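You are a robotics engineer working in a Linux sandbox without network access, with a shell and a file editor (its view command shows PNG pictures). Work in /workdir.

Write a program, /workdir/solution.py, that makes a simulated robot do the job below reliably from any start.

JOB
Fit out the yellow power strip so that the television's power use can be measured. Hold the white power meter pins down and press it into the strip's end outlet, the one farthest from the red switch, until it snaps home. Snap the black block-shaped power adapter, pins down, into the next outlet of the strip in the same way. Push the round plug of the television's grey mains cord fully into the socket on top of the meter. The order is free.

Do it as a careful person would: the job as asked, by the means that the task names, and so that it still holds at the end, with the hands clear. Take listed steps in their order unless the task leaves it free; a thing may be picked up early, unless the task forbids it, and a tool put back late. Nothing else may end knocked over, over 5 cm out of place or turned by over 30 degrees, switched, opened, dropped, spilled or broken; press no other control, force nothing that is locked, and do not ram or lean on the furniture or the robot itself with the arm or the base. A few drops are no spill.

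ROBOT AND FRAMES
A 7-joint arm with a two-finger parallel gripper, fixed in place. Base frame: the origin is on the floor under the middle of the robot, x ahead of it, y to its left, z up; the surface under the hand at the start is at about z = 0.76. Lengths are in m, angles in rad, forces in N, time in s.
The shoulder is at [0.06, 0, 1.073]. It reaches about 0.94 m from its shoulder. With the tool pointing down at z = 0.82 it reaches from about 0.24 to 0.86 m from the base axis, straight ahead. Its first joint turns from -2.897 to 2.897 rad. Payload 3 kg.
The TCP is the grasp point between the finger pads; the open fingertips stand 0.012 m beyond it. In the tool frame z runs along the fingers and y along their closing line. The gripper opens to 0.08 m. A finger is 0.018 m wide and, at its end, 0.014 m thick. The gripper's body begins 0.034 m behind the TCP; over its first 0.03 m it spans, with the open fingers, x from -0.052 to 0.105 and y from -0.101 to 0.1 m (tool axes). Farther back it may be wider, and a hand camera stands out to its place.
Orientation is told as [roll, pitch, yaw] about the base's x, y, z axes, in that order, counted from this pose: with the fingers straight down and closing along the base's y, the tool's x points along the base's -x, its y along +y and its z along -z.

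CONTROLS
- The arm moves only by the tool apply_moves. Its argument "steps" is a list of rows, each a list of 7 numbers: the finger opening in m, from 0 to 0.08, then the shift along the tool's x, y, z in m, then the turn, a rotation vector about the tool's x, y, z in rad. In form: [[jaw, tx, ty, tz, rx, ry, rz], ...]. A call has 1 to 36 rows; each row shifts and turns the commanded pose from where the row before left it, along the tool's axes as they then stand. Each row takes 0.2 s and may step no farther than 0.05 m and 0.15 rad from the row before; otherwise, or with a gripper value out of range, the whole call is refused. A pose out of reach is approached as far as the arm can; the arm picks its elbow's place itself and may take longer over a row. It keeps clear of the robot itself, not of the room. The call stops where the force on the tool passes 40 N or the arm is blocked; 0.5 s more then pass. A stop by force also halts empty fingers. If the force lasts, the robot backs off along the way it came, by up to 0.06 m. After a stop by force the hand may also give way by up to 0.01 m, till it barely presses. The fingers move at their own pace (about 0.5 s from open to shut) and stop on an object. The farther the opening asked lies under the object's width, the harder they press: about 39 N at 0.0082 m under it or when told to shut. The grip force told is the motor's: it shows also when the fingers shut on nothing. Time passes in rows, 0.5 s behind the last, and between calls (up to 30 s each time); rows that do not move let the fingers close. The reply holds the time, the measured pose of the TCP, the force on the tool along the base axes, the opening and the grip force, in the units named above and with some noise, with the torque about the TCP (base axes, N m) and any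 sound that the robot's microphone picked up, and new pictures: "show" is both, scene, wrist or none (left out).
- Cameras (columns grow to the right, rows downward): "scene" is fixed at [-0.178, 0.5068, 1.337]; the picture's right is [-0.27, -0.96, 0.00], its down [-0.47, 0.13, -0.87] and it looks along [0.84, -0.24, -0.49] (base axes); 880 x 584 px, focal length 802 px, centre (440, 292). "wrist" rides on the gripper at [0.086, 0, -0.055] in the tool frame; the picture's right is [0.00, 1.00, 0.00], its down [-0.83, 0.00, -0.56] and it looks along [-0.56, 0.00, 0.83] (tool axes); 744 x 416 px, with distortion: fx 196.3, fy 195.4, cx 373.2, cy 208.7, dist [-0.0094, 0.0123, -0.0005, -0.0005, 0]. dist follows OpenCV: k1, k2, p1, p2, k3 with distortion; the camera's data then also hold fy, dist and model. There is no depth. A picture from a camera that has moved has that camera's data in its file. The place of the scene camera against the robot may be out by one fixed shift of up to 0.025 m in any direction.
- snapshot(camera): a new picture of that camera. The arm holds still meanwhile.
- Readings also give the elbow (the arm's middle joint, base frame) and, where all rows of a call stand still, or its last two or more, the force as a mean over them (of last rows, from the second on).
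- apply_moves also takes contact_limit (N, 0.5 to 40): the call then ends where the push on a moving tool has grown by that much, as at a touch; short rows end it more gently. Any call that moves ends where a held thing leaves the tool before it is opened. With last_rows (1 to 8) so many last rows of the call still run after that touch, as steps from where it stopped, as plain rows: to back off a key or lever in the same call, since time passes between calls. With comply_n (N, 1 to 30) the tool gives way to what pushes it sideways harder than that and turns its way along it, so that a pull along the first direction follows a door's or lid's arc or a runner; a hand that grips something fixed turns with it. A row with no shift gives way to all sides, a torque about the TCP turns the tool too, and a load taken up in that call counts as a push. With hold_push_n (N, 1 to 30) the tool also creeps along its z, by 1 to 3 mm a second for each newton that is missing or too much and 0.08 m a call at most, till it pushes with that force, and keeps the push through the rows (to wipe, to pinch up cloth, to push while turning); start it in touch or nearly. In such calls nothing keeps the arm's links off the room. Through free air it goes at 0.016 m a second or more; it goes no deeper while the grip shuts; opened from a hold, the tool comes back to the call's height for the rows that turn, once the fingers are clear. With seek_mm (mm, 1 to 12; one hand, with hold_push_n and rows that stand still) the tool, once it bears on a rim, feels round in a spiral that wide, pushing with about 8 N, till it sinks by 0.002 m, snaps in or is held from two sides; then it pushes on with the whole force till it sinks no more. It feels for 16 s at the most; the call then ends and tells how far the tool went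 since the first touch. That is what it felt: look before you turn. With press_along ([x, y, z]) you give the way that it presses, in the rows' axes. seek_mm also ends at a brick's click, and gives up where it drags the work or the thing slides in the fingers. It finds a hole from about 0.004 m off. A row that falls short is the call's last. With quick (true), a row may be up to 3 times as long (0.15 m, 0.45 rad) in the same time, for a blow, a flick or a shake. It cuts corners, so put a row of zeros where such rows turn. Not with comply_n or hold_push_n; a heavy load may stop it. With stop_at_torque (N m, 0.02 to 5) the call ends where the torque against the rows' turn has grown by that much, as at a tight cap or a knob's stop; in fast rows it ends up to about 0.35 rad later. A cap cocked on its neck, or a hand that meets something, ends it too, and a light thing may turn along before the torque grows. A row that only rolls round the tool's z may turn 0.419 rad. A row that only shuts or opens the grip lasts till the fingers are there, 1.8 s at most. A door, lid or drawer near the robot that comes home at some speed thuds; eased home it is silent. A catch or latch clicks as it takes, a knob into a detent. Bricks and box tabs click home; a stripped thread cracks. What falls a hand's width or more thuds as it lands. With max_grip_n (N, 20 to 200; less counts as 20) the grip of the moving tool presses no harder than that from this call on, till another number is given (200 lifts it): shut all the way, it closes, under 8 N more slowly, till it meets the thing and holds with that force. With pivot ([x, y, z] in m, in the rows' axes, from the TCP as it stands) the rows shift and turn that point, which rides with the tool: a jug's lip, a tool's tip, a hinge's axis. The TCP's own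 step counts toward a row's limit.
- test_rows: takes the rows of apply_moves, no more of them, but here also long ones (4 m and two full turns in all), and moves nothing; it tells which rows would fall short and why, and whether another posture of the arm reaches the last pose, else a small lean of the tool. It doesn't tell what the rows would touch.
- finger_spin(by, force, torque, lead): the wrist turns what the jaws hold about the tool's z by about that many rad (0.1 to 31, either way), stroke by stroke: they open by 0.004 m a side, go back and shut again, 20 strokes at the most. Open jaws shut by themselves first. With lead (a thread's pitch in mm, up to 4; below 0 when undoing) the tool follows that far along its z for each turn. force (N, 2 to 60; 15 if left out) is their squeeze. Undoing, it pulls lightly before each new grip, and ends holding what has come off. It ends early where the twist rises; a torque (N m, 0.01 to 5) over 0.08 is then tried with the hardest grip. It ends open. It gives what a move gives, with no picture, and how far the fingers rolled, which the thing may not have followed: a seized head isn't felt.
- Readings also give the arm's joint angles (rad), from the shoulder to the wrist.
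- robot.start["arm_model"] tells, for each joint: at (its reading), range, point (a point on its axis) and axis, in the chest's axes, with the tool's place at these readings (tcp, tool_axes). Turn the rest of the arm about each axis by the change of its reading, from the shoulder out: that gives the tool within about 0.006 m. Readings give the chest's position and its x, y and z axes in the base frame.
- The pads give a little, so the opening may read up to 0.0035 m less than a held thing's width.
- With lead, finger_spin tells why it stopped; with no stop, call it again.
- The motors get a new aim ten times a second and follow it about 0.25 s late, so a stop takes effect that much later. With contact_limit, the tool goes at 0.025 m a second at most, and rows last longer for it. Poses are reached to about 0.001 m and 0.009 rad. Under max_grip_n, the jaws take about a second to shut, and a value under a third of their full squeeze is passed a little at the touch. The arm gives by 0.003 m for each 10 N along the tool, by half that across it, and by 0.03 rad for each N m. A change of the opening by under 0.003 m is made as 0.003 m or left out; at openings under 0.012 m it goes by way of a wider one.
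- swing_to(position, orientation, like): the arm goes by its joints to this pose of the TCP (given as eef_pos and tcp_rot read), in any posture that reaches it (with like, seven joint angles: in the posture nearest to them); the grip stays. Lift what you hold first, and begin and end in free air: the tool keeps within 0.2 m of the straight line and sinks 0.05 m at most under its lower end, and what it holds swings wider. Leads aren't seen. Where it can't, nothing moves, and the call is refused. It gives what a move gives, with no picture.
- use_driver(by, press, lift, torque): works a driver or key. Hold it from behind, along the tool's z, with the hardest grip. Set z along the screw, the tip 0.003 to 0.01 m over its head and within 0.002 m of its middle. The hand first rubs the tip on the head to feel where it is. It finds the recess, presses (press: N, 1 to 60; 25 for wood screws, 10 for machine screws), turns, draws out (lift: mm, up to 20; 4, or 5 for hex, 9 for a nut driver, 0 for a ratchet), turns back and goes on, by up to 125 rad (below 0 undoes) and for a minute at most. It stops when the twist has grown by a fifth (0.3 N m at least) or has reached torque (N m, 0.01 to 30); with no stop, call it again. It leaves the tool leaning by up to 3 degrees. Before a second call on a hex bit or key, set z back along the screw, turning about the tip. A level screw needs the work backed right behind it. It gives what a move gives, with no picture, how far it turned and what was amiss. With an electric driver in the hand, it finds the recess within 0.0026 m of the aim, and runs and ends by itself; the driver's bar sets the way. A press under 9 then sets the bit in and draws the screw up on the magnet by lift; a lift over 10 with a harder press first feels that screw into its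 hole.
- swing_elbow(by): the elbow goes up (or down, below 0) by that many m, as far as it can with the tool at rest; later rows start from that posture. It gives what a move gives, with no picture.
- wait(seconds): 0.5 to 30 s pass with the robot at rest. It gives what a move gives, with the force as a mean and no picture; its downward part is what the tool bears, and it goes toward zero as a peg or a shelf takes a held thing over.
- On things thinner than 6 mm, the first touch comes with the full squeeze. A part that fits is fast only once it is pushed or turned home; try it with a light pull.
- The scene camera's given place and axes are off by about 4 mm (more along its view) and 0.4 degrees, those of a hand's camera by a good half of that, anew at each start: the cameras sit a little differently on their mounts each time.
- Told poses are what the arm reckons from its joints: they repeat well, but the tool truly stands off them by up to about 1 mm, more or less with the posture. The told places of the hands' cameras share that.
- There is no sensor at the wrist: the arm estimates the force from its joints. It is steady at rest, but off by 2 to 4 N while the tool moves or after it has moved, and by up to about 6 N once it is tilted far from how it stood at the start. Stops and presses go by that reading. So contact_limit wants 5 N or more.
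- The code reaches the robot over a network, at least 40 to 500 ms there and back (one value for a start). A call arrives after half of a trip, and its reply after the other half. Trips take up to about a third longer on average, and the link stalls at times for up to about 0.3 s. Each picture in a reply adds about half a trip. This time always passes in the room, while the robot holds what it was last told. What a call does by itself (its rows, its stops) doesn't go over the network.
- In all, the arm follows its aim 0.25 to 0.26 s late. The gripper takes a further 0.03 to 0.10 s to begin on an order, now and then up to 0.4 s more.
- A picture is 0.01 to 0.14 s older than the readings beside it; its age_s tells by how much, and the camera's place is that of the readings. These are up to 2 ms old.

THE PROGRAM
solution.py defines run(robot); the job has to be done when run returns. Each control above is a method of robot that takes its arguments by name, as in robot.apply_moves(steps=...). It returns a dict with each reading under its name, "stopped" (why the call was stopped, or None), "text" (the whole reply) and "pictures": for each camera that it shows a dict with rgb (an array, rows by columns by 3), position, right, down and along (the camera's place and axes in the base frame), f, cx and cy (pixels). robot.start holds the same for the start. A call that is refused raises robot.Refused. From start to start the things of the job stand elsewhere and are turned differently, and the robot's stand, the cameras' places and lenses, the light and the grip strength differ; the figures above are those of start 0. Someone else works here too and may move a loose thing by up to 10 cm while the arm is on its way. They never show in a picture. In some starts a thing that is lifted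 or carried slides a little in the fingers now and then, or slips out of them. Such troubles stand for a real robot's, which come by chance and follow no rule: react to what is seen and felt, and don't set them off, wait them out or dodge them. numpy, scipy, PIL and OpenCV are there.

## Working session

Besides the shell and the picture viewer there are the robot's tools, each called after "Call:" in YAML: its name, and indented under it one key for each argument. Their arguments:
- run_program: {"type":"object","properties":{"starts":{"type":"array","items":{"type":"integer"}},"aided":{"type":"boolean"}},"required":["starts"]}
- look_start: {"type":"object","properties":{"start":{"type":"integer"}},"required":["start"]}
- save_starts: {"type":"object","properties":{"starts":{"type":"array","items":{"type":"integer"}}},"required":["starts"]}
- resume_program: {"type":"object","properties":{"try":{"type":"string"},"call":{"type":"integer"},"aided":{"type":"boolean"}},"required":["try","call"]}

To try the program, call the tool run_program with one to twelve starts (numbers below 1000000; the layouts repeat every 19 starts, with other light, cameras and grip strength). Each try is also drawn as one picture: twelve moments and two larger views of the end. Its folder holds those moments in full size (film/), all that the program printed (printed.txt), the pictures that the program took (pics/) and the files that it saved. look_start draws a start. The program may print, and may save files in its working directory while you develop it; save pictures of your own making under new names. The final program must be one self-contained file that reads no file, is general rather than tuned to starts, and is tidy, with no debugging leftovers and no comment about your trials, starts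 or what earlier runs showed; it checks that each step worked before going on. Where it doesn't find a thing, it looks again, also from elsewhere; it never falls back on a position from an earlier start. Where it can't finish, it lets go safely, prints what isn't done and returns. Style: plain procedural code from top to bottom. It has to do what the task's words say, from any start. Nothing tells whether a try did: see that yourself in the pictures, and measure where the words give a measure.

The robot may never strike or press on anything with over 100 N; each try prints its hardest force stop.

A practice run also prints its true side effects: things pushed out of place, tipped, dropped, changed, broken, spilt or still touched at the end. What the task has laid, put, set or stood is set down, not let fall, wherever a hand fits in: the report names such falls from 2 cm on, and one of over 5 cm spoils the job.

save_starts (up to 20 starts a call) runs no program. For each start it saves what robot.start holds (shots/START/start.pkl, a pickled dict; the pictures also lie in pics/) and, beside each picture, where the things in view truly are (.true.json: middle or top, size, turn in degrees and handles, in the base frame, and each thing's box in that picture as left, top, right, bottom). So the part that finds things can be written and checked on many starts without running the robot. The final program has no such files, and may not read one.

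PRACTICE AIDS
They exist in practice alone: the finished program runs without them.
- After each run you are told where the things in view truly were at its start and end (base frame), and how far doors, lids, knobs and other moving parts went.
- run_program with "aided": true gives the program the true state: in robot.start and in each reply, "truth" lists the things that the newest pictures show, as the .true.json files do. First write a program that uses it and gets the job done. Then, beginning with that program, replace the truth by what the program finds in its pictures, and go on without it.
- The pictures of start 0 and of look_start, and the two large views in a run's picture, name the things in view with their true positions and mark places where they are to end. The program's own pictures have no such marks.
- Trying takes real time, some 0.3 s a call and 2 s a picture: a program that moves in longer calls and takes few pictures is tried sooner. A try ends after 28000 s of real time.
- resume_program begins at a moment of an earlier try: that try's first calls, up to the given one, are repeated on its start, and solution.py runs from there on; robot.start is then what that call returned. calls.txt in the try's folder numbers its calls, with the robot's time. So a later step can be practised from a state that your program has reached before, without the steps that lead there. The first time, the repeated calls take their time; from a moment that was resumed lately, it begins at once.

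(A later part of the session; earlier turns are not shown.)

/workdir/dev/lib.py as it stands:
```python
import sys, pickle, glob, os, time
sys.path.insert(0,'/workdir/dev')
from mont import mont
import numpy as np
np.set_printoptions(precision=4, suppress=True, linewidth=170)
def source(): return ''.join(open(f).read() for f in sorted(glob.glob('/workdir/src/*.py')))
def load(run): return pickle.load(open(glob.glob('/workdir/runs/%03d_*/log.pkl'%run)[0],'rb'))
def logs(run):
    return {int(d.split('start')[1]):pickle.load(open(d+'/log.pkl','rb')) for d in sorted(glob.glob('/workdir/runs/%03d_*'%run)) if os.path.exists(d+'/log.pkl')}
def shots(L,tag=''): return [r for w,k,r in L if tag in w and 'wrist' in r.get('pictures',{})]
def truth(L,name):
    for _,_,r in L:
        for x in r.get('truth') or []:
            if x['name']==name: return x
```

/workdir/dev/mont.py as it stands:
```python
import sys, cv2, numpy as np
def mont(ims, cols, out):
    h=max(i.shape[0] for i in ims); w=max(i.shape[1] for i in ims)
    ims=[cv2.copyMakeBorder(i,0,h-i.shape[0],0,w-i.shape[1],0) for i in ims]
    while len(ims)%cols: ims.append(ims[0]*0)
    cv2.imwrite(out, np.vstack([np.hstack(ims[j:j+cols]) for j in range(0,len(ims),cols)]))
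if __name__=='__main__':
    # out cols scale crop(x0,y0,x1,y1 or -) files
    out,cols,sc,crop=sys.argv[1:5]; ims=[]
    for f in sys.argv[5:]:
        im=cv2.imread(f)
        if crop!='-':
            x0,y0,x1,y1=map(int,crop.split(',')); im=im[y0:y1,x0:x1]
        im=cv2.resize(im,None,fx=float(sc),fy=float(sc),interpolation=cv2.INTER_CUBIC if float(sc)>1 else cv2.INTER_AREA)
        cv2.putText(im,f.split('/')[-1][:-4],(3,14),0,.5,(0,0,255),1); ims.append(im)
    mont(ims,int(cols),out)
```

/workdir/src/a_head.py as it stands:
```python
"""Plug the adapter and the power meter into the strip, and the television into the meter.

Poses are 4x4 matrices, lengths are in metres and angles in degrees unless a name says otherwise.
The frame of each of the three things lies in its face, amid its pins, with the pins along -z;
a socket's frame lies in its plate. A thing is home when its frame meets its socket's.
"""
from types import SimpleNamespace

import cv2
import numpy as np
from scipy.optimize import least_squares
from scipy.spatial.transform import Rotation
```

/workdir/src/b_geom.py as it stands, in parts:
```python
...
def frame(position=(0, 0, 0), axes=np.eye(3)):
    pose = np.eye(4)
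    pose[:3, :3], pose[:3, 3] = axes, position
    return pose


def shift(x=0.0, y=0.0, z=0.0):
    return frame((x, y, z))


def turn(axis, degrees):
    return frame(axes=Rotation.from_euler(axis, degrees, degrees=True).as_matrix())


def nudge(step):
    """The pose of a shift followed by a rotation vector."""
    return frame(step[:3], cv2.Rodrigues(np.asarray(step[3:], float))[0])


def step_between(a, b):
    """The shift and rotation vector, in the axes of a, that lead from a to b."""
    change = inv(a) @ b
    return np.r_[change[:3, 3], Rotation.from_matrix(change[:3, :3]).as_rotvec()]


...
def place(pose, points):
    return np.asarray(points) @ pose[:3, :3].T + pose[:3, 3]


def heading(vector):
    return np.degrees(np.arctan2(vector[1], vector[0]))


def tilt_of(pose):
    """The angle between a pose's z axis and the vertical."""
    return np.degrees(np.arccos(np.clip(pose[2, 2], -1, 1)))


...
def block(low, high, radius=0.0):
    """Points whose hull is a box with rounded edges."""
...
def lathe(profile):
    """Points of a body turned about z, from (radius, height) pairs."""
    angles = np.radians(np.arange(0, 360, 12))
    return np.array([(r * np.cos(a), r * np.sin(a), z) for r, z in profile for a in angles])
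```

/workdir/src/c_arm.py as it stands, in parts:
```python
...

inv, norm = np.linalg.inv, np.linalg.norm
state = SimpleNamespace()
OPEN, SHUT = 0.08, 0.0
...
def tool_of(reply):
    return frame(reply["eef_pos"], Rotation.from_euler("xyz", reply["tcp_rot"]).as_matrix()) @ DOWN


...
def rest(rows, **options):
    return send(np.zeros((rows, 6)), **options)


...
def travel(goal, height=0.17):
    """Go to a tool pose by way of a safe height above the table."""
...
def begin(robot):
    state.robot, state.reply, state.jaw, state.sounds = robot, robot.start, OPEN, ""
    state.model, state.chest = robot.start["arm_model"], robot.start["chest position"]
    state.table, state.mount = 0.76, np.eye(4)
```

View /workdir/v/a.png

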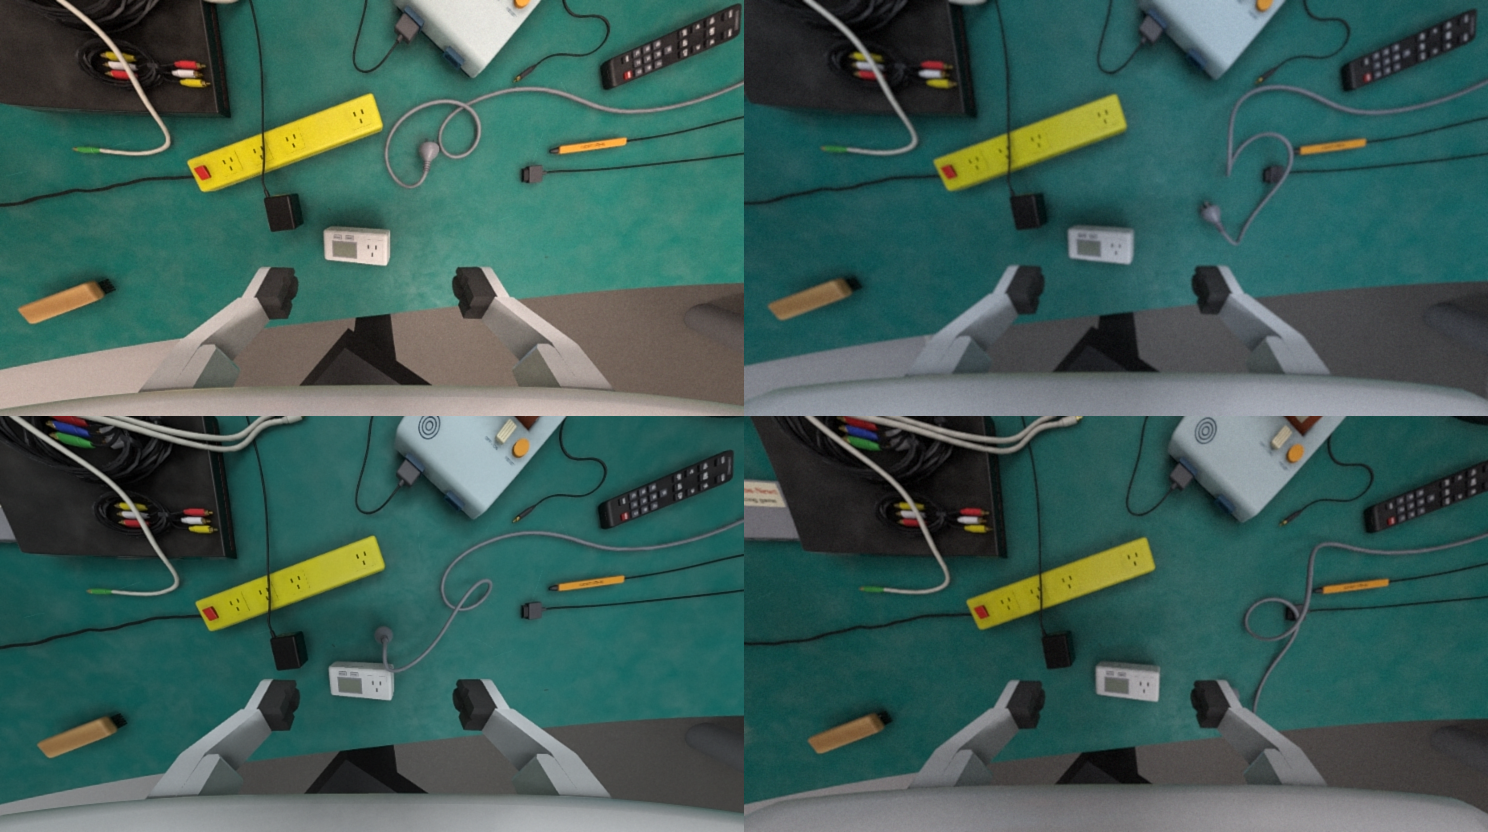

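View /workdir/v/b.png

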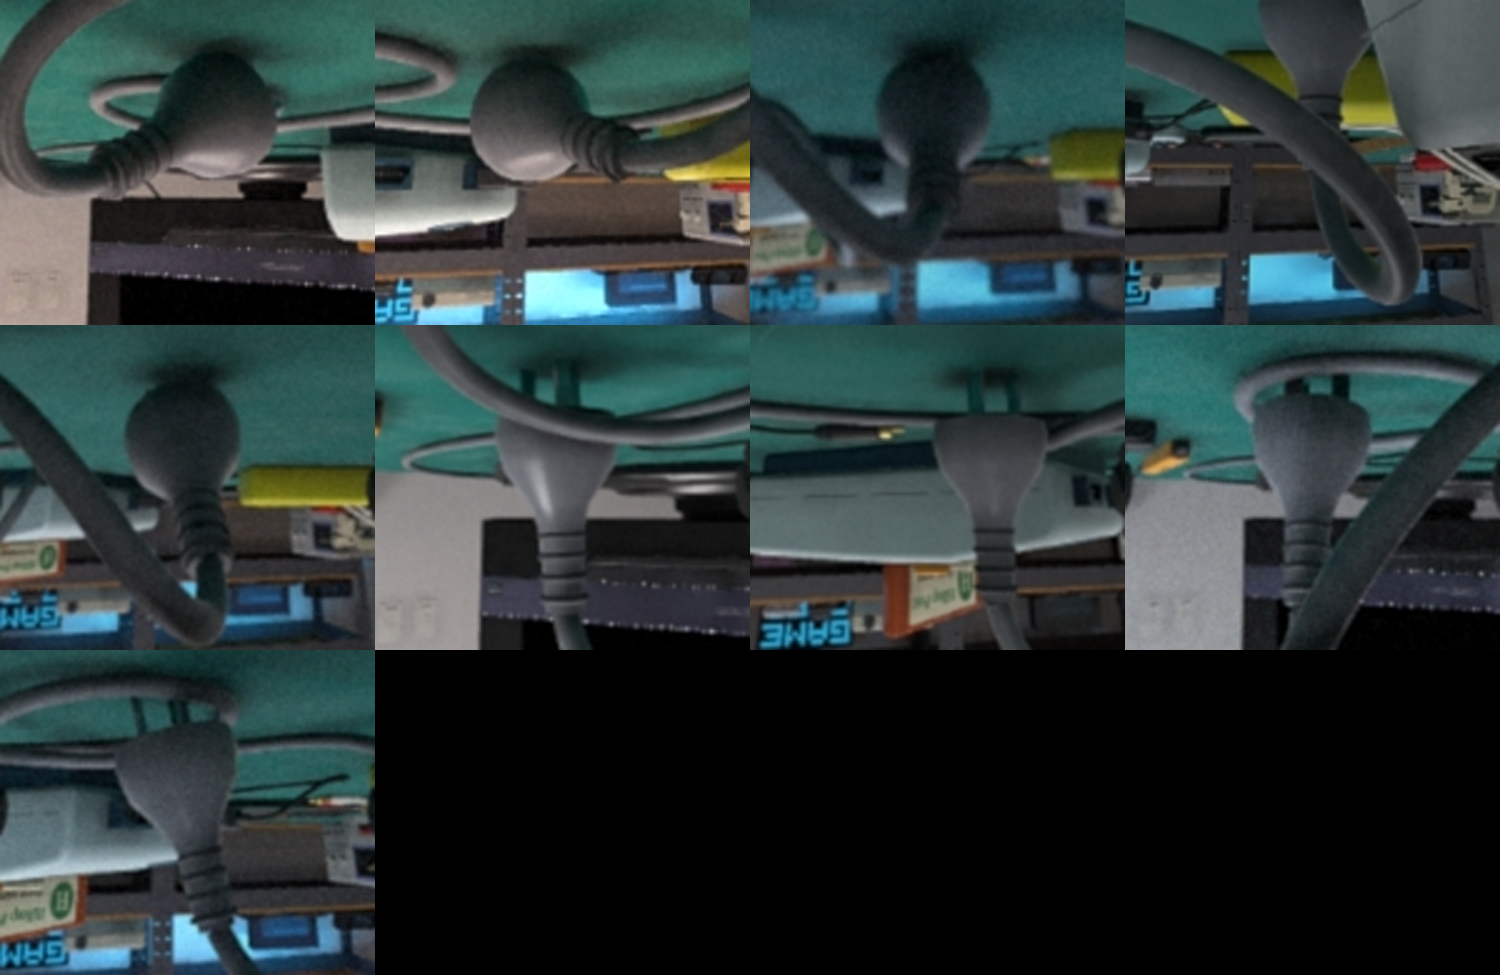

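```bash
cd /workdir; cat > src/d_see.py <<'E'
# ---------------------------------------------------------------- seeing

def project(view, points):
    """Pixel positions of points given in the base frame."""
    seen = place(inv(view.told @ state.mount), points)
    depth = np.maximum(seen[..., 2], 0.005)
    x, y = seen[..., 0] / depth, seen[..., 1] / depth
    k1, k2, p1, p2, k3 = view.dist
    r2 = np.minimum(x * x + y * y, 5)
    gain = 1 + r2 * (k1 + r2 * (k2 + r2 * k3))
    return np.stack([x * gain + 2 * p1 * x * y + p2 * (r2 + 2 * x * x),
                     y * gain + 2 * p2 * x * y + p1 * (r2 + 2 * y * y)], -1) * view.focal + view.centre


def sample(image, pixels):
    pixels = np.atleast_3d(pixels).astype(np.float32)
    return cv2.remap(image, pixels, None, cv2.INTER_LINEAR)


def cover(view, parts):
    """A mask of the pixels that these convex parts, given in the base frame, cover."""
    mask = np.zeros(view.rgb.shape[:2], np.uint8)
    for part in parts:
        hull = cv2.convexHull(np.round(np.clip(project(view, part), -3e3, 3e3) * 16).astype(np.int32))
        cv2.fillConvexPoly(mask, hull, 1, shift=4)
    return mask


def view_of(reply):
    """The hand camera's picture, with colour channels that are scaled to the table's colour."""
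    picture = reply["pictures"]["wrist"]
    axes = Rotation.from_matrix(np.transpose([picture[key] for key in ("right", "down", "along")])).as_matrix()
    view = SimpleNamespace(rgb=picture["rgb"].astype(np.float32), told=frame(picture["position"], axes),
                           tool=tool_of(reply), opening=reply["opening"], dist=picture["dist"],
                           focal=[picture["f"], picture["fy"]], centre=[picture["cx"], picture["cy"]])
    red, green, blue = cv2.split(cv2.GaussianBlur(view.rgb, (0, 0), 0.7))
    teal = (green > 1.4 * red) & (blue > 1.3 * red) & (green > 30)
    table = np.median(view.rgb[teal], axis=0) if teal.any() else np.array([35.0, 110.0, 100.0])
    view.bright = np.maximum(green, red) / table[1]
    view.pale = np.maximum(np.minimum(red, blue) - green * table[0] / table[1], 0) / (table[1] - table[0])
    view.yellow = np.maximum(np.minimum(red, green) - blue, 0) / table[1]
    view.red = np.maximum(red - 1.5 * np.maximum(green, blue), 0) / table[1]
    fingers = [(part + [0, view.opening / 2, 0]) * [1, side, 1] for part in FINGER for side in (-1, 1)]
    view.hidden = cover(view, [place(view.tool, part) for part in fingers + [PALM]])
    view.clear = 1 - cv2.dilate(view.hidden, np.ones((5, 5)))
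    view.clear[:4] = view.clear[-4:] = view.clear[:, :4] = view.clear[:, -4:] = 0
    return view


def look(tool=None):
    if tool is not None:
        travel(tool)
    rest(1, show="wrist")
    return view_of(state.reply)


def grid(plane, half, grain):
    """Points that cover a square in the xy plane of a pose."""
    ticks = np.arange(-round(half / grain), round(half / grain) + 1) * grain
    x, y = np.meshgrid(ticks, ticks)
    return place(plane, np.dstack([x, y, 0 * x]))


def find_slots(view, guess, reach=0.012, turns=(0,)):
    """The pixel positions of a socket's three slots, sought near the guess; None if they are not seen."""
    grain = 0.00025
    x, y = grid(np.eye(4), 0.016, grain).transpose(2, 0, 1)[:2]
    pattern = sum((abs(x - u) < 0.0015) & (abs(y - v) < 0.0039) for u, v, _ in PINS)
    pattern = cv2.GaussianBlur(1 - pattern.astype(np.float32), (0, 0), 2.5)
    found = []
    for angle in turns:
        plane = guess @ turn("z", angle)
        image = sample(view.bright, project(view, grid(plane, 0.016 + reach, grain)))
        _, score, _, (column, row) = cv2.minMaxLoc(cv2.matchTemplate(image, pattern, cv2.TM_CCOEFF_NORMED))
        found.append((score, plane @ shift(column * grain - reach, row * grain - reach),
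                      image[row:row + len(x), column:column + len(x)]))
    score, plane, patch = max(found, key=lambda entry: entry[0])
    if score < 0.7:
        return None
    slots = PINS.copy()
    for slot in slots:
        for _ in range(3):
            window = (abs(x - slot[0]) < 0.0035) & (abs(y - slot[1]) < 0.006)
            plate, hole = np.percentile(patch[window], 80), patch[window].min()
            dark = window * np.clip((plate - patch) / (plate - hole + 1e-6) - 0.15, 1e-6, 0.5)
            slot[:2] = (dark * x).sum() / dark.sum(), (dark * y).sum() / dark.sum()
    pixels = project(view, place(plane, slots))
    return pixels if sample(view.clear, pixels[None]).all() else None


def outline(view, pose, parts):
    """Points on a shape's visible silhouette, in the shape's frame, and its outward normals there."""
    hulls, points, normals, owner = [], [], [], []
    for index, part in enumerate(parts):
        pixels = project(view, place(pose, part))
        ring = cv2.convexHull(pixels.astype(np.float32), returnPoints=False).ravel()
        hulls.append(pixels[ring].astype(np.float32))
        ring = np.r_[ring, ring[0]]
        sides = np.diff(pixels[ring], axis=0)
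        run = np.r_[0, np.cumsum(norm(sides, axis=1))]
        stops = np.arange(0, run[-1], max(2.0, run[-1] / 120))
        along = sides[np.searchsorted(run, stops, side="right") - 1]
        points.append(np.transpose([np.interp(stops, run, column) for column in part[ring].T]))
        normals.append(along[:, ::-1] * [1, -1] / norm(along, axis=1, keepdims=True))
        owner += [index] * len(stops)
    points, normals = np.vstack(points), np.vstack(normals)
    pixels = project(view, place(pose, points))
    keep = sample(view.clear, pixels[None])[0] > 0
    for index, hull in enumerate(hulls if len(hulls) > 1 else []):
        keep &= [other == index or cv2.pointPolygonTest(hull, tuple(pixel), False) < 0
                 for other, pixel in zip(owner, pixels + normals)]
    return points[keep], normals[keep]


def find_edges(view, thing, pixels, normals, reach):
    """How far along each normal the thing's edge lies, in pixels, and how plain it is (0 to 1)."""
    ticks = np.arange(-reach - 3, reach + 3.1, 0.5)
    line = pixels[:, None] + ticks[:, None] * normals[:, None]
    profile = sample(getattr(view, thing.channel), line)
    inside, outside = profile[:, :-10], profile[:, 10:]
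    slope = thing.sign * (profile[:, 3:-7] - profile[:, 7:-3])
    contrast = thing.sign * (inside - outside) / (np.maximum(inside, outside) + 0.1)
    before, here, after, ticks = slope[:, :-2], slope[:, 1:-1], slope[:, 2:], ticks[6:-6]
    plain = np.clip(contrast[:, 1:-1] * 3 - 0.5, 0, 1) * (here >= before) * (here > after)
    plain *= sample(view.clear, line[:, 6:-6])
    steep = np.maximum(here, 0) / (slope.max(axis=1, keepdims=True) + 1e-6)
    best = np.arange(len(pixels)), np.argmax(plain * (1 + steep) * (1 - 0.5 * (ticks / reach) ** 2), axis=1)
    bend = np.minimum(before[best] - 2 * here[best] + after[best], -1e-6)
    return ticks[best[1]] + np.clip(0.25 * (before[best] - after[best]) / bend, -0.5, 0.5), plain[best]


def fit(views, thing, pose, reaches=(10, 8, 6, 5, 4, 3, 2, 2), doubts=lambda pose: []):
    """Fit a thing's silhouette to the views; give its pose and the share of the outline that agrees.

    doubts(pose) lists how far a pose strays from what else is known of it, in standard deviations.
    """
    share = 0.0
    for reach in reaches:
        edges = []
        for view in views:
            points, normals = outline(view, pose, thing.parts)
            if len(points):
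                pixels = project(view, place(pose, points))
                offset, plain = find_edges(view, thing, pixels, normals, reach)
                edges.append((view, points, normals, (pixels * normals).sum(axis=1) + offset, plain))
        if sum(len(edge[1]) for edge in edges) < 12:
            return pose, 0.0

        def misses(pose):
            return np.concatenate([(project(view, place(pose, points)) * normals).sum(axis=1) - target
                                   for view, points, normals, target, _ in edges] + [doubts(pose)])

        plain, miss = np.concatenate([edge[4] for edge in edges]), misses(pose)
        scale = np.array([0.001] * 3 + [0.02] * 3)
        slopes = np.transpose([(misses(pose @ nudge(step)) - miss) * 10 for step in np.diag(scale / 10)])
        step, weight = np.zeros(6), np.ones(len(miss))
        for _ in range(4):
            left = (miss + slopes @ step)[:len(plain)]
            weight[:len(plain)] = plain / (1 + (left / (0.3 * reach)) ** 2)
            step = -np.linalg.solve(slopes.T * weight @ slopes + 0.1 * np.eye(6), slopes.T * weight @ miss)
        pose, share = pose @ nudge(step * scale), np.mean((plain > 0.3) & (abs(left) < 1.2))
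    return pose, share


E
cat > src/bb_things.py <<'E'
# ---------------------------------------------------------------- shapes

PINS = np.array([(-0.007, 0.006, 0), (0.007, 0.006, 0), (0, -0.008, 0)])
PIN_LENGTH = 0.016
PLATE_HEIGHT = 0.035
END_OUTLET, NEXT_OUTLET = np.eye(4), shift(x=-0.1282)
METER_SOCKET = shift(0.003, 0, 0.044)

STRIP = SimpleNamespace(name="power strip", channel="yellow", sign=1,
                        parts=[block((-0.325, -0.031, -0.035), (0.035, 0.031, -0.001), 0.006)])
ADAPTER = SimpleNamespace(name="adapter", channel="bright", sign=-1,
                          parts=[block((-0.024, -0.036, 0), (0.024, 0.028, 0.046), 0.005)])
METER = SimpleNamespace(name="power meter", channel="pale", sign=1,
                        parts=[block((-0.0975, -0.03, 0), (0.0295, 0.03, 0.043), 0.006)])
BELL = [(0.018, 0), (0.0185, 0.002), (0.018, 0.008), (0.0155, 0.015), (0.0105, 0.022)]
PLUG = SimpleNamespace(name="television plug", channel="pale", sign=1,
                       parts=[lathe(BELL), lathe([(0.0105, 0.022), (0.0065, 0.03)]),
                              lathe([(0.0065, 0.03), (0.0065, 0.05)])])

FINGER = [block((-0.009, 0, -0.01), (0.009, 0.014, 0.012)),
          np.vstack([block((-0.009, 0.008, 0), (0.009, 0.015, 0.001)),
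                     block((-0.012, 0.004, -0.036), (0.012, 0.032, -0.035))])]
PALM = block((-0.02, -0.1, -0.05), (0.02, 0.1, -0.034))


E
python3 - <<'E'
s=open('/workdir/src/c_arm.py').read().replace("inv, norm = np.linalg.inv, np.linalg.norm\n","")
open('/workdir/src/c_arm.py','w').write(s)
s=open('/workdir/src/a_head.py').read().replace("import numpy as np\n","import numpy as np\nfrom numpy.linalg import inv, norm\n")
open('/workdir/src/a_head.py','w').write(s)
E
mv src/bb_things.py src/b_things.py; ls src
cat > dev/t4.py <<'E'
from lib import *
exec(source())
def setup(L):
    class R: start=L[0][2]
    begin(R)
def cal(L,verbose=True):
    setup(L); t=truth(L,'right board outlet'); g=frame(t['centre'])@turn('z',-33)
    obs=[]
    for r in shots(L,'cal')+shots(L,'adapter')+shots(L,'plug')[:0]:
        v=view_of(r)
        for o in (END_OUTLET,NEXT_OUTLET):
            px=find_slots(v,g@o)
            if px is not None: obs.append((v,o,px))
    def res(z):
        state.mount=nudge(z[:6]); S=g@nudge([*z[6:9],0,0,z[9]])
        return np.concatenate([(project(v,place(S@o,PINS))-px).ravel() for v,o,px in obs])
    o=least_squares(res,np.zeros(10),x_scale=0.01,loss='soft_l1',f_scale=0.3); z=o.x; e=res(z)
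    S=g@nudge([*z[6:9],0,0,z[9]]); sd=np.sqrt(np.diag(inv(o.jac.T@o.jac)))*e.std()
    if verbose: print(len(obs),'t',(z[:3]*1e3).round(1),'r',np.degrees(z[3:6]).round(2),S[:3,3],t['centre'],round(heading(S[:3,0]),2),'rms %.2f max %.2f'%(e.std(),abs(e).max()),(sd[[0,1,2,8]]*1e3).round(2))
    return S
def draw(v,pose,thing,half=None,scale=3):
    px=np.vstack([project(v,place(pose,p)) for p in thing.parts]); c=(px.min(0)+px.max(0))/2; h=half or max((px.max(0)-px.min(0)).max()*0.75,20)
    k=150/h; M=np.array([[k,0,150-k*c[0]],[0,k,150-k*c[1]]])
    im=cv2.warpAffine(v.rgb[...,::-1],M,(300,300),flags=cv2.INTER_CUBIC).clip(0,255); im=(255*(im/255)**0.75).astype(np.uint8)
    pts,n=outline(v,pose,thing.parts)
    if len(pts):
        for q in project(v,place(pose,pts))@M[:,:2].T+M[:,2]: cv2.circle(im,(int(round(q[0])),int(round(q[1]))),1,(0,0,255),-1)
    return im
if __name__=='__main__':
    A=logs(13); ims=[]
    for s,L in A.items():
        p=L[0][2]['pictures']['wrist']; print(s,p['f'],p['dist'],p['rgb'].shape)
        cal(L)
        if s in(0,1):
            v=view_of(shots(L,'survey')[0]); im=v.rgb[...,::-1].astype(np.uint8).copy()
            cv2.drawContours(im,cv2.findContours(v.hidden,cv2.RETR_LIST,1)[0],-1,(0,0,255),1); ims.append(cv2.resize(im[250:,100:420],None,fx=2,fy=2))
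    mont(ims,2,'../v/a.png')
E
cd dev; python3 t4.py
```

```text
a_head.py
b_geom.py
b_things.py
c_arm.py
d_see.py
0 196.3 [-0.0094  0.0123 -0.0005 -0.0005  0.    ] (416, 744, 3)
10 t [-1.2 -0.   4.1] r [0.03 0.17 0.02] [0.6009 0.4995 0.7964] [0.6, 0.5, 0.794] -33.01 rms 0.16 max 0.43 [0.11 0.19 0.12 0.16]
1 196.3 [-0.0094  0.0123 -0.0005 -0.0005  0.    ] (416, 744, 3)
10 t [-0.4 -1.1 -1.1] r [-0.21  0.06 -0.09] [0.5991 0.4988 0.7956] [0.6, 0.5, 0.794] -32.99 rms 0.14 max 0.41 [0.1  0.18 0.11 0.14]
10 196.3 [-0.0094  0.0123 -0.0005 -0.0005  0.    ] (416, 744, 3)
10 t [-0.8  1.3  3.4] r [-0.12 -0.1  -0.  ] [0.5636 0.4648 0.7947] [0.565, 0.465, 0.794] -32.89 rms 0.17 max 0.42 [0.11 0.22 0.13 0.17]
17 196.3 [-0.0094  0.0123 -0.0005 -0.0005  0.    ] (416, 744, 3)
10 t [-0.4 -0.4 -1.9] r [-0.01  0.22 -0.03] [0.5994 0.4285 0.7955] [0.6, 0.429, 0.794] -33.02 rms 0.10 max 0.22 [0.07 0.12 0.08 0.1 ]
3 196.3 [-0.0094  0.0123 -0.0005 -0.0005  0.    ] (416, 744, 3)
10 t [ 0.8  0.7 -1. ] r [-0.13  0.31 -0.12] [0.6001 0.5001 0.7956] [0.6, 0.5, 0.794] -33.06 rms 0.13 max 0.28 [0.09 0.16 0.1  0.13]
5 196.3 [-0.0094  0.0123 -0.0005 -0.0005  0.    ] (416, 744, 3)
8 t [-0.7  0.6 -2.5] r [-0.07  0.12 -0.3 ] [0.6361 0.5345 0.7946] [0.636, 0.536, 0.794] -32.94 rms 0.16 max 0.41 [0.22 0.47 0.31 0.32]
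```

View /workdir/v/a.png

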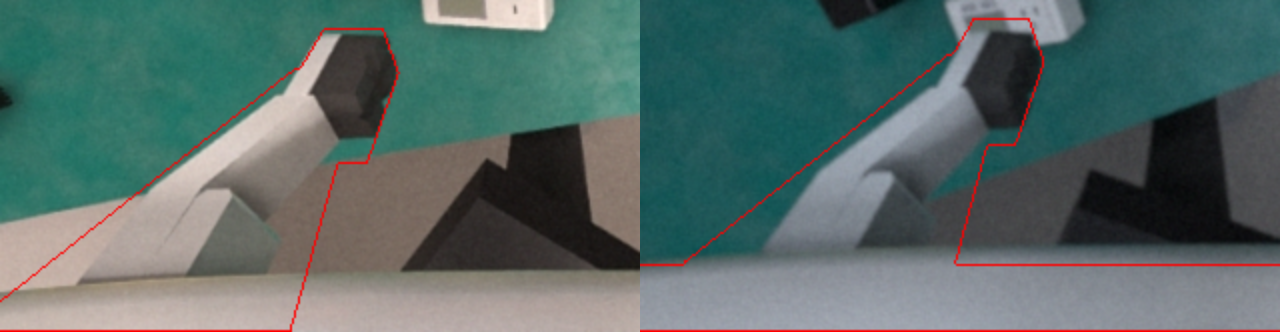

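```bash
cd /workdir; python3 - <<'E'
s=open('src/d_see.py').read()
s=s.replace("""    view.hidden = cover(view, [place(view.tool, part) for part in fingers + [PALM]])
    view.clear = 1 - cv2.dilate(view.hidden, np.ones((5, 5)))
""","""    hidden = cover(view, [place(view.tool, part) for part in fingers])
    hidden[int(project(view, place(view.tool, PALM_EDGE))[1]):] = 1
    view.clear = 1 - cv2.dilate(hidden, np.ones((5, 5)))
""")
open('src/d_see.py','w').write(s)
s=open('src/b_things.py').read()
s=s.replace("PALM = block((-0.02, -0.1, -0.05), (0.02, 0.1, -0.034))","PALM_EDGE = (0.02, 0, -0.036)").replace("(-0.012, 0.004, -0.036), (0.012, 0.032, -0.035)","(-0.012, 0.008, -0.036), (0.012, 0.03, -0.035)")
open('src/b_things.py','w').write(s)
E
cat > dev/t5.py <<'E'
from t4 import *
A=logs(13)
def shape_fit(thing,make,par,cases,fixed=()):
    par=np.array(par,float)
    for it in range(6):
        thing.parts=make(par); H=np.zeros((len(par),)*2); g=np.zeros(len(par)); sh=[]
        for c in cases:
            state.mount=c['mount']; c['pose'],s=fit(c['views'],thing,c['pose'],reaches=(10,8,6,4,3,2,2) if it==0 else (3,2,2)); sh.append(round(s,2))
            E=[]
            for v in c['views']:
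                pts,n=outline(v,c['pose'],thing.parts); px=project(v,place(c['pose'],pts)); off,pl=find_edges(v,thing,px,n,2.5)
                d=[((project(v,place(c['pose'],p))@n.T).max(0)-(px*n).sum(1)) for p in thing.parts]; own=np.argmin(np.abs(d),0)
                E.append((v,n,(px*n).sum(1)+off,pl,own))
            def res(z):
                P=make(par+z[6:]*1e-3); T=c['pose']@nudge(z[:6]*np.r_[[1e-3]*3,[.02]*3])
                return np.concatenate([np.array([(project(v,place(T,p))@n.T).max(0) for p in P])[own,np.arange(len(n))]-t for v,n,t,pl,own in E])
            r=res(np.zeros(6+len(par))); J=np.array([(res(e*.1)-r)*10 for e in np.eye(6+len(par))]).T
            w=np.concatenate([e[3] for e in E])/(1+(r/.6)**2); M=J.T*w@J+np.diag([.1]*6+[0]*len(par)); b=J.T*w@r
            K=M[6:,:6]@inv(M[:6,:6]); H+=M[6:,6:]-K@M[:6,6:]; g+=b[6:]-K@b[:6]
        par-=np.linalg.solve(H+3*np.eye(len(par)),g)*1e-3
    thing.parts=make(par); print(thing.name,(par*1e3).round(1),sh); return par
if __name__=='__main__':
  ca=[];cm=[];ims=[]
  for s,L in A.items():
    cal(L,False)
    t=truth(L,'power adapter'); V=[view_of(r) for r in shots(L,'adapter')+shots(L,'meter')+shots(L,'survey')[1:]]
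    ca.append(dict(t=t,mount=state.mount,views=V,pose=frame(t['centre'])@turn('z',t['yaw'])@shift(0,0.004,-0.015)))
    t=truth(L,'power meter'); cm.append(dict(t=t,o=truth(L,'meter outlet'),mount=state.mount,views=V,pose=frame(t['centre'])@turn('z',t['yaw'])@turn('y',-14)@shift(0.034,0,-0.0135)))
  pa=shape_fit(ADAPTER,lambda p:[block((-p[0]/2,-p[1]/2-.004,0),(p[0]/2,p[1]/2-.004,p[2]),p[3])],[.048,.064,.046,.005],ca)
  pm=shape_fit(METER,lambda p:[block((-p[0]/2-.034,-p[1]/2,0),(p[0]/2-.034,p[1]/2,p[2]),p[3])],[.127,.06,.043,.006],cm)
  for c in ca: print('A',((place(c['pose'],[0,-.004,pa[2]/2])-c['t']['centre'])*1e3).round(1),Rotation.from_matrix(c['pose'][:3,:3]).as_euler('xyz',degrees=True).round(1))
  for c in cm:
    state.mount=c['mount']; g=c['pose']@METER_SOCKET; ob=[(v,find_slots(v,g)) for v in c['views'][2:4]]
    z=least_squares(lambda z:np.concatenate([(project(v,place(c['pose'],PINS+z))-px).ravel() for v,px in ob if px is not None]),[0,0,.044]).x
    print('M',((place(c['pose'],[-.034,0,pm[2]/2])-c['t']['centre'])*1e3).round(1),Rotation.from_matrix(c['pose'][:3,:3]).as_euler('xyz',degrees=True).round(1),'socket',(z*1e3).round(1),place(c['pose'],z)-c['o']['centre'])
  for cs,th in((ca,ADAPTER),(cm,METER)):
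    c=cs[0]; state.mount=c['mount']; ims+=[draw(v,c['pose'],th) for v in c['views']]
  mont(ims,5,'../v/a.png')
E
cd dev; time python3 t5.py
```

```text
Traceback (most recent call last):
  File "/workdir/dev/t5.py", line 29, in <module>
    pa=shape_fit(ADAPTER,lambda p:[block((-p[0]/2,-p[1]/2-.004,0),(p[0]/2,p[1]/2-.004,p[2]),p[3])],[.048,.064,.046,.005],ca)
  File "/workdir/dev/t5.py", line 8, in shape_fit
    state.mount=c['mount']; c['pose'],s=fit(c['views'],thing,c['pose'],reaches=(10,8,6,4,3,2,2) if it==0 else (3,2,2)); sh.append(round(s,2))
                                        ~~~^^^^^^^^^^^^^^^^^^^^^^^^^^^^^^^^^^^^^^^^^^^^^^^^^^^^^^^^^^^^^^^^^^^^^^^^^^^
  File "<string>", line 374, in fit
  File "<string>", line 335, in outline
IndexError: index 18 is out of bounds for axis 0 with size 18

real	0m3.346s
user	0m2.417s
sys	0m0.688s
```

View /workdir/v/a.png

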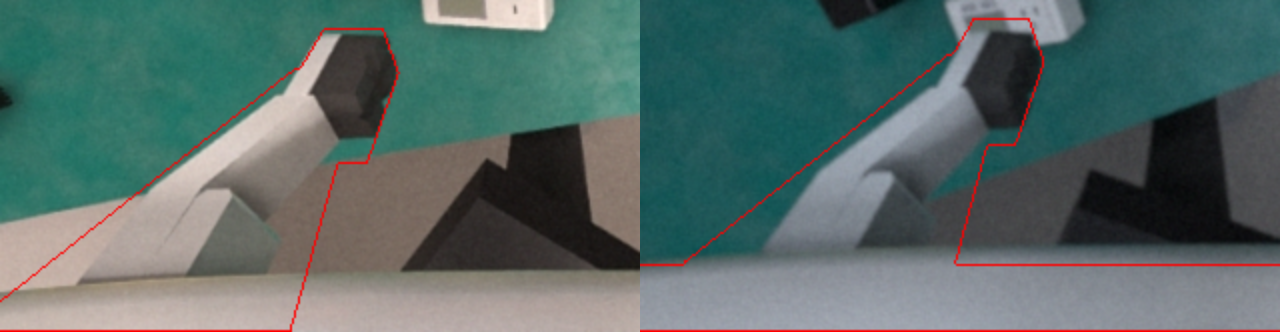

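```bash
cd /workdir; python3 - <<'E'
s=open('src/d_see.py').read()
a=s.index("    depth = np.maximum(seen"); b=s.index("def sample(")
s=s[:a]+"""    return seen[..., :2] / np.maximum(seen[..., 2:], 0.005) * view.lens.diagonal()[:2] + view.lens[:2, 2]


"""+s[b:]
a=s.index("    view = SimpleNamespace(rgb"); b=s.index("    red, green, blue = cv2.split")
s=s[:a]+"""    lens = np.array([[picture["f"], 0, picture["cx"]], [0, picture["fy"], picture["cy"]], [0, 0, 1]])
    raw = picture["rgb"].astype(np.float32)
    source, _ = cv2.initUndistortRectifyMap(lens, np.array(picture["dist"]), None, lens, raw.shape[1::-1], cv2.CV_32FC2)
    view = SimpleNamespace(rgb=cv2.remap(raw, source, None, cv2.INTER_CUBIC), lens=lens,
                           told=frame(picture["position"], axes), tool=tool_of(reply))
"""+s[b:]
s=s.replace("view.opening / 2","reply[\"opening\"] / 2")
s=s.replace("""    view.clear = 1 - cv2.dilate(hidden, np.ones((5, 5)))
    view.clear[:4] = view.clear[-4:] = view.clear[:, :4] = view.clear[:, -4:] = 0
""","""    view.clear = cv2.erode(sample(np.ones_like(hidden), source) * (1 - hidden), np.ones((5, 5)), borderValue=0)
""")
s=s.replace("stops = np.arange(0, run[-1], max(2.0, run[-1] / 120))","stops = np.linspace(0, run[-1], int(min(run[-1] / 2 + 1, 120)), endpoint=False)")
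s=s.replace("""along = sides[np.searchsorted(run, stops, side="right") - 1]""","""along = sides[np.searchsorted(run[1:-1], stops, side="right")]""").replace("/ norm(along, axis=1, keepdims=True))","/ (norm(along, axis=1, keepdims=True) + 1e-9))")
open('src/d_see.py','w').write(s)
E
cd dev; time python3 t5.py
```

```text
adapter [46.1 62.6 44.2  3.2] [np.float64(0.89), np.float64(0.89), np.float64(0.88), np.float64(0.88), np.float64(0.89), np.float64(0.89)]
power meter [125.5  60.2  38.7   4.2] [np.float64(0.95), np.float64(0.96), np.float64(0.95), np.float64(0.95), np.float64(0.94), np.float64(0.93)]
A [0.9 0.5 9. ] [ -0.1   0.3 -45.1]
A [-0.6 -0.3  8.3] [  0.    0.4 -44.9]
A [-1.3  0.4  7.8] [ -0.3   0.1 -44.9]
A [-0.6 -0.4  8.2] [  0.   -0.1 -45.1]
A [0.  1.1 8.4] [ -0.3   0.1 -45.2]
A [ 1.2 -0.5  7.5] [ -0.3   0.2 -45. ]
M [ 0.4  1.1 10.8] [ -0.2 -14.3 -51.8] socket [ 1.5 -1.1 39.6] [-0.0002 -0.0006  0.0013]
M [-1.3  0.3 10.5] [ -0.5 -14.5 -51.9] socket [ 1.7 -1.4 40.1] [-0.0021 -0.0006  0.0016]
M [-1.7  1.9  9.4] [ -0.4 -14.5 -49.8] socket [ 1.8 -1.2 40.1] [-0.0015 -0.0003  0.0004]
M [-1.1  1.2 10. ] [ -0.6 -14.3 -51.9] socket [ 1.9 -1.4 40.4] [-0.0018 -0.0008  0.0013]
M [-0.6  1.8  9.8] [ -0.1 -14.7 -52. ] socket [ 1.8 -1.2 39.9] [-0.0015 -0.      0.0007]
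M [-0.4  1.3  8.9] [  0.1 -14.7 -52. ] socket [ 2.  -1.2 40.3] [-0.0002 -0.0007  0.0003]
real	0m4.698s
user	0m4.047s
sys	0m0.636s
```

View /workdir/v/a.png

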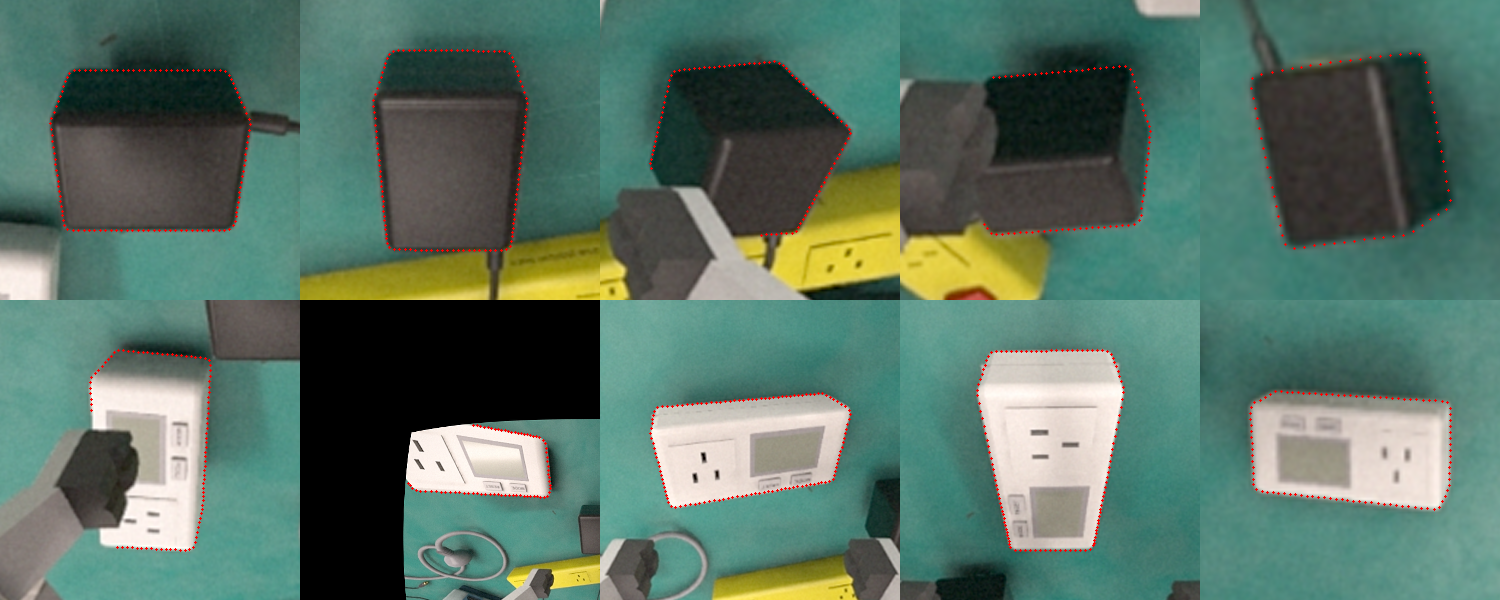

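```bash
cd /workdir/dev; cat > t6.py <<'E'
from t5 import *
ADAPTER.parts=[block((-.0235,-.0357,0.0005),(.0235,.0277,.0455),.004)]
METER.parts=[block((-.0967,-.03,0.004),(.0287,.03,.043),.004)]
S=cal(A[0],False)
V=[view_of(r) for t,r in load(4)+load(5) if t in('up',)]
for v,o,th in ((V[0],NEXT_OUTLET,ADAPTER),(V[1],END_OUTLET,METER)):
    ob=[(k,find_slots(v,S@k)) for k in (END_OUTLET,shift(-.2514))]
    ob=[(k,p) for k,p in ob if p is not None]
    S1=S
    if ob: S1=S@nudge([*(z:=least_squares(lambda z:np.concatenate([(project(v,place(S@nudge([*z[:2],0,0,0,z[2]])@k,PINS))-p).ravel() for k,p in ob]),[0,0,0]).x)[:2],0,0,0,z[2]]); print('strip',z,len(ob))
    p,s=fit([v],th,S1@o,doubts=lambda p:step_between(S1@o,p)[2:5]/[2e-4,1e-3,1e-3]); print(th.name,s,step_between(S1@o,p)*1e3)
# cord stub
ims=[]
for r in shots(A[0],'adapter'):
    v=view_of(r); t=truth(A[0],'power adapter')
    p,s=fit([view_of(r) for r in shots(A[0],'adapter')],ADAPTER,frame(t['centre'])@turn('z',-45)@shift(0,.004,-.015))
    for z in(0.03,0.04):
        im=sample(v.rgb[...,::-1].copy(),project(v,grid(p@shift(0,0.02,z),0.0375,0.00025))).clip(0,255).astype(np.uint8)[:300,:300].copy()
        for k in range(-3,4): cv2.line(im,(150+40*k,0),(150+40*k,300),(0,0,255)); cv2.line(im,(0,150+40*k),(300,150+40*k),(0,0,255))
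        ims.append(im)
ims.append(ims[0]*0)
# plug
cp=[]
for s,L in A.items():
    cal(L,False); t=truth(L,'television plug'); V=[view_of(r) for r in shots(L,'plug')]
    best=max((fit(V,PLUG,frame(t['centre'])@turn('z',h)@turn('y',t['tilt'])@shift(0,0,-.017)) for h in range(0,360,30)),key=lambda x:x[1])
    if s in (1,3,5,17): V+=[view_of(r) for r in shots(L,'low')][:1 if s==3 else 2]
    cp.append(dict(t=t,mount=state.mount,views=V,pose=best[0]))
def mk(p): return [lathe([(p[0],0),(p[1],.003),(p[2],.008),(p[3],.013),(p[4],.018),(p[5],.023)]),lathe([(p[5],.023),(p[6],.03)]),lathe([(p[6],.03),(p[7],.05)])]
shape_fit(PLUG,mk,[.018,.0185,.018,.0165,.0135,.010,.0065,.0065],cp)
for c in cp:
    state.mount=c['mount']; print(((place(c['pose'],[0,0,.017])-c['t']['centre'])*1e3).round(1),round(tilt_of(c['pose']),1),c['t']['tilt'],'dir',round(heading(c['pose'][:3,2])))
for c in cp[:2]+cp[4:5]:
    state.mount=c['mount']; ims+=([draw(v,c['pose'],PLUG) for v in c['views']]+[ims[0]*0]*2)[:5]
mont(ims,5,'../v/a.png')
E
time python3 t6.py
```

```text
strip [-0.0005 -0.0006 -0.0008] 2
adapter 0.9833333333333333 [-0.0889  1.9988 -0.0862 -0.0416 -0.0323 -0.6669]
power meter 0.9333333333333333 [-0.135   0.0012  0.2651  0.0321 -0.0381  3.2677]
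television plug [17.8 18.3 17.9 16.5 13.7  9.5  6.7  5.5] [np.float64(0.9), np.float64(0.72), np.float64(0.91), np.float64(0.68), np.float64(0.54), np.float64(0.61)]
[2.2 0.7 1.6] 65.9 66 dir -154
[-0.8 -0.5  0.6] 52.2 52 dir -120
[-0.9  0.1 -0.9] 0.5 0 dir -72
[-0.7  0.4 -0.1] 42.6 42 dir -131
[0.8 1.4 0.4] 4.7 0 dir 72
[ 0.4 -0.3 -0.4] 13.7 14 dir 170
real	0m6.985s
user	0m6.401s
sys	0m0.642s
```

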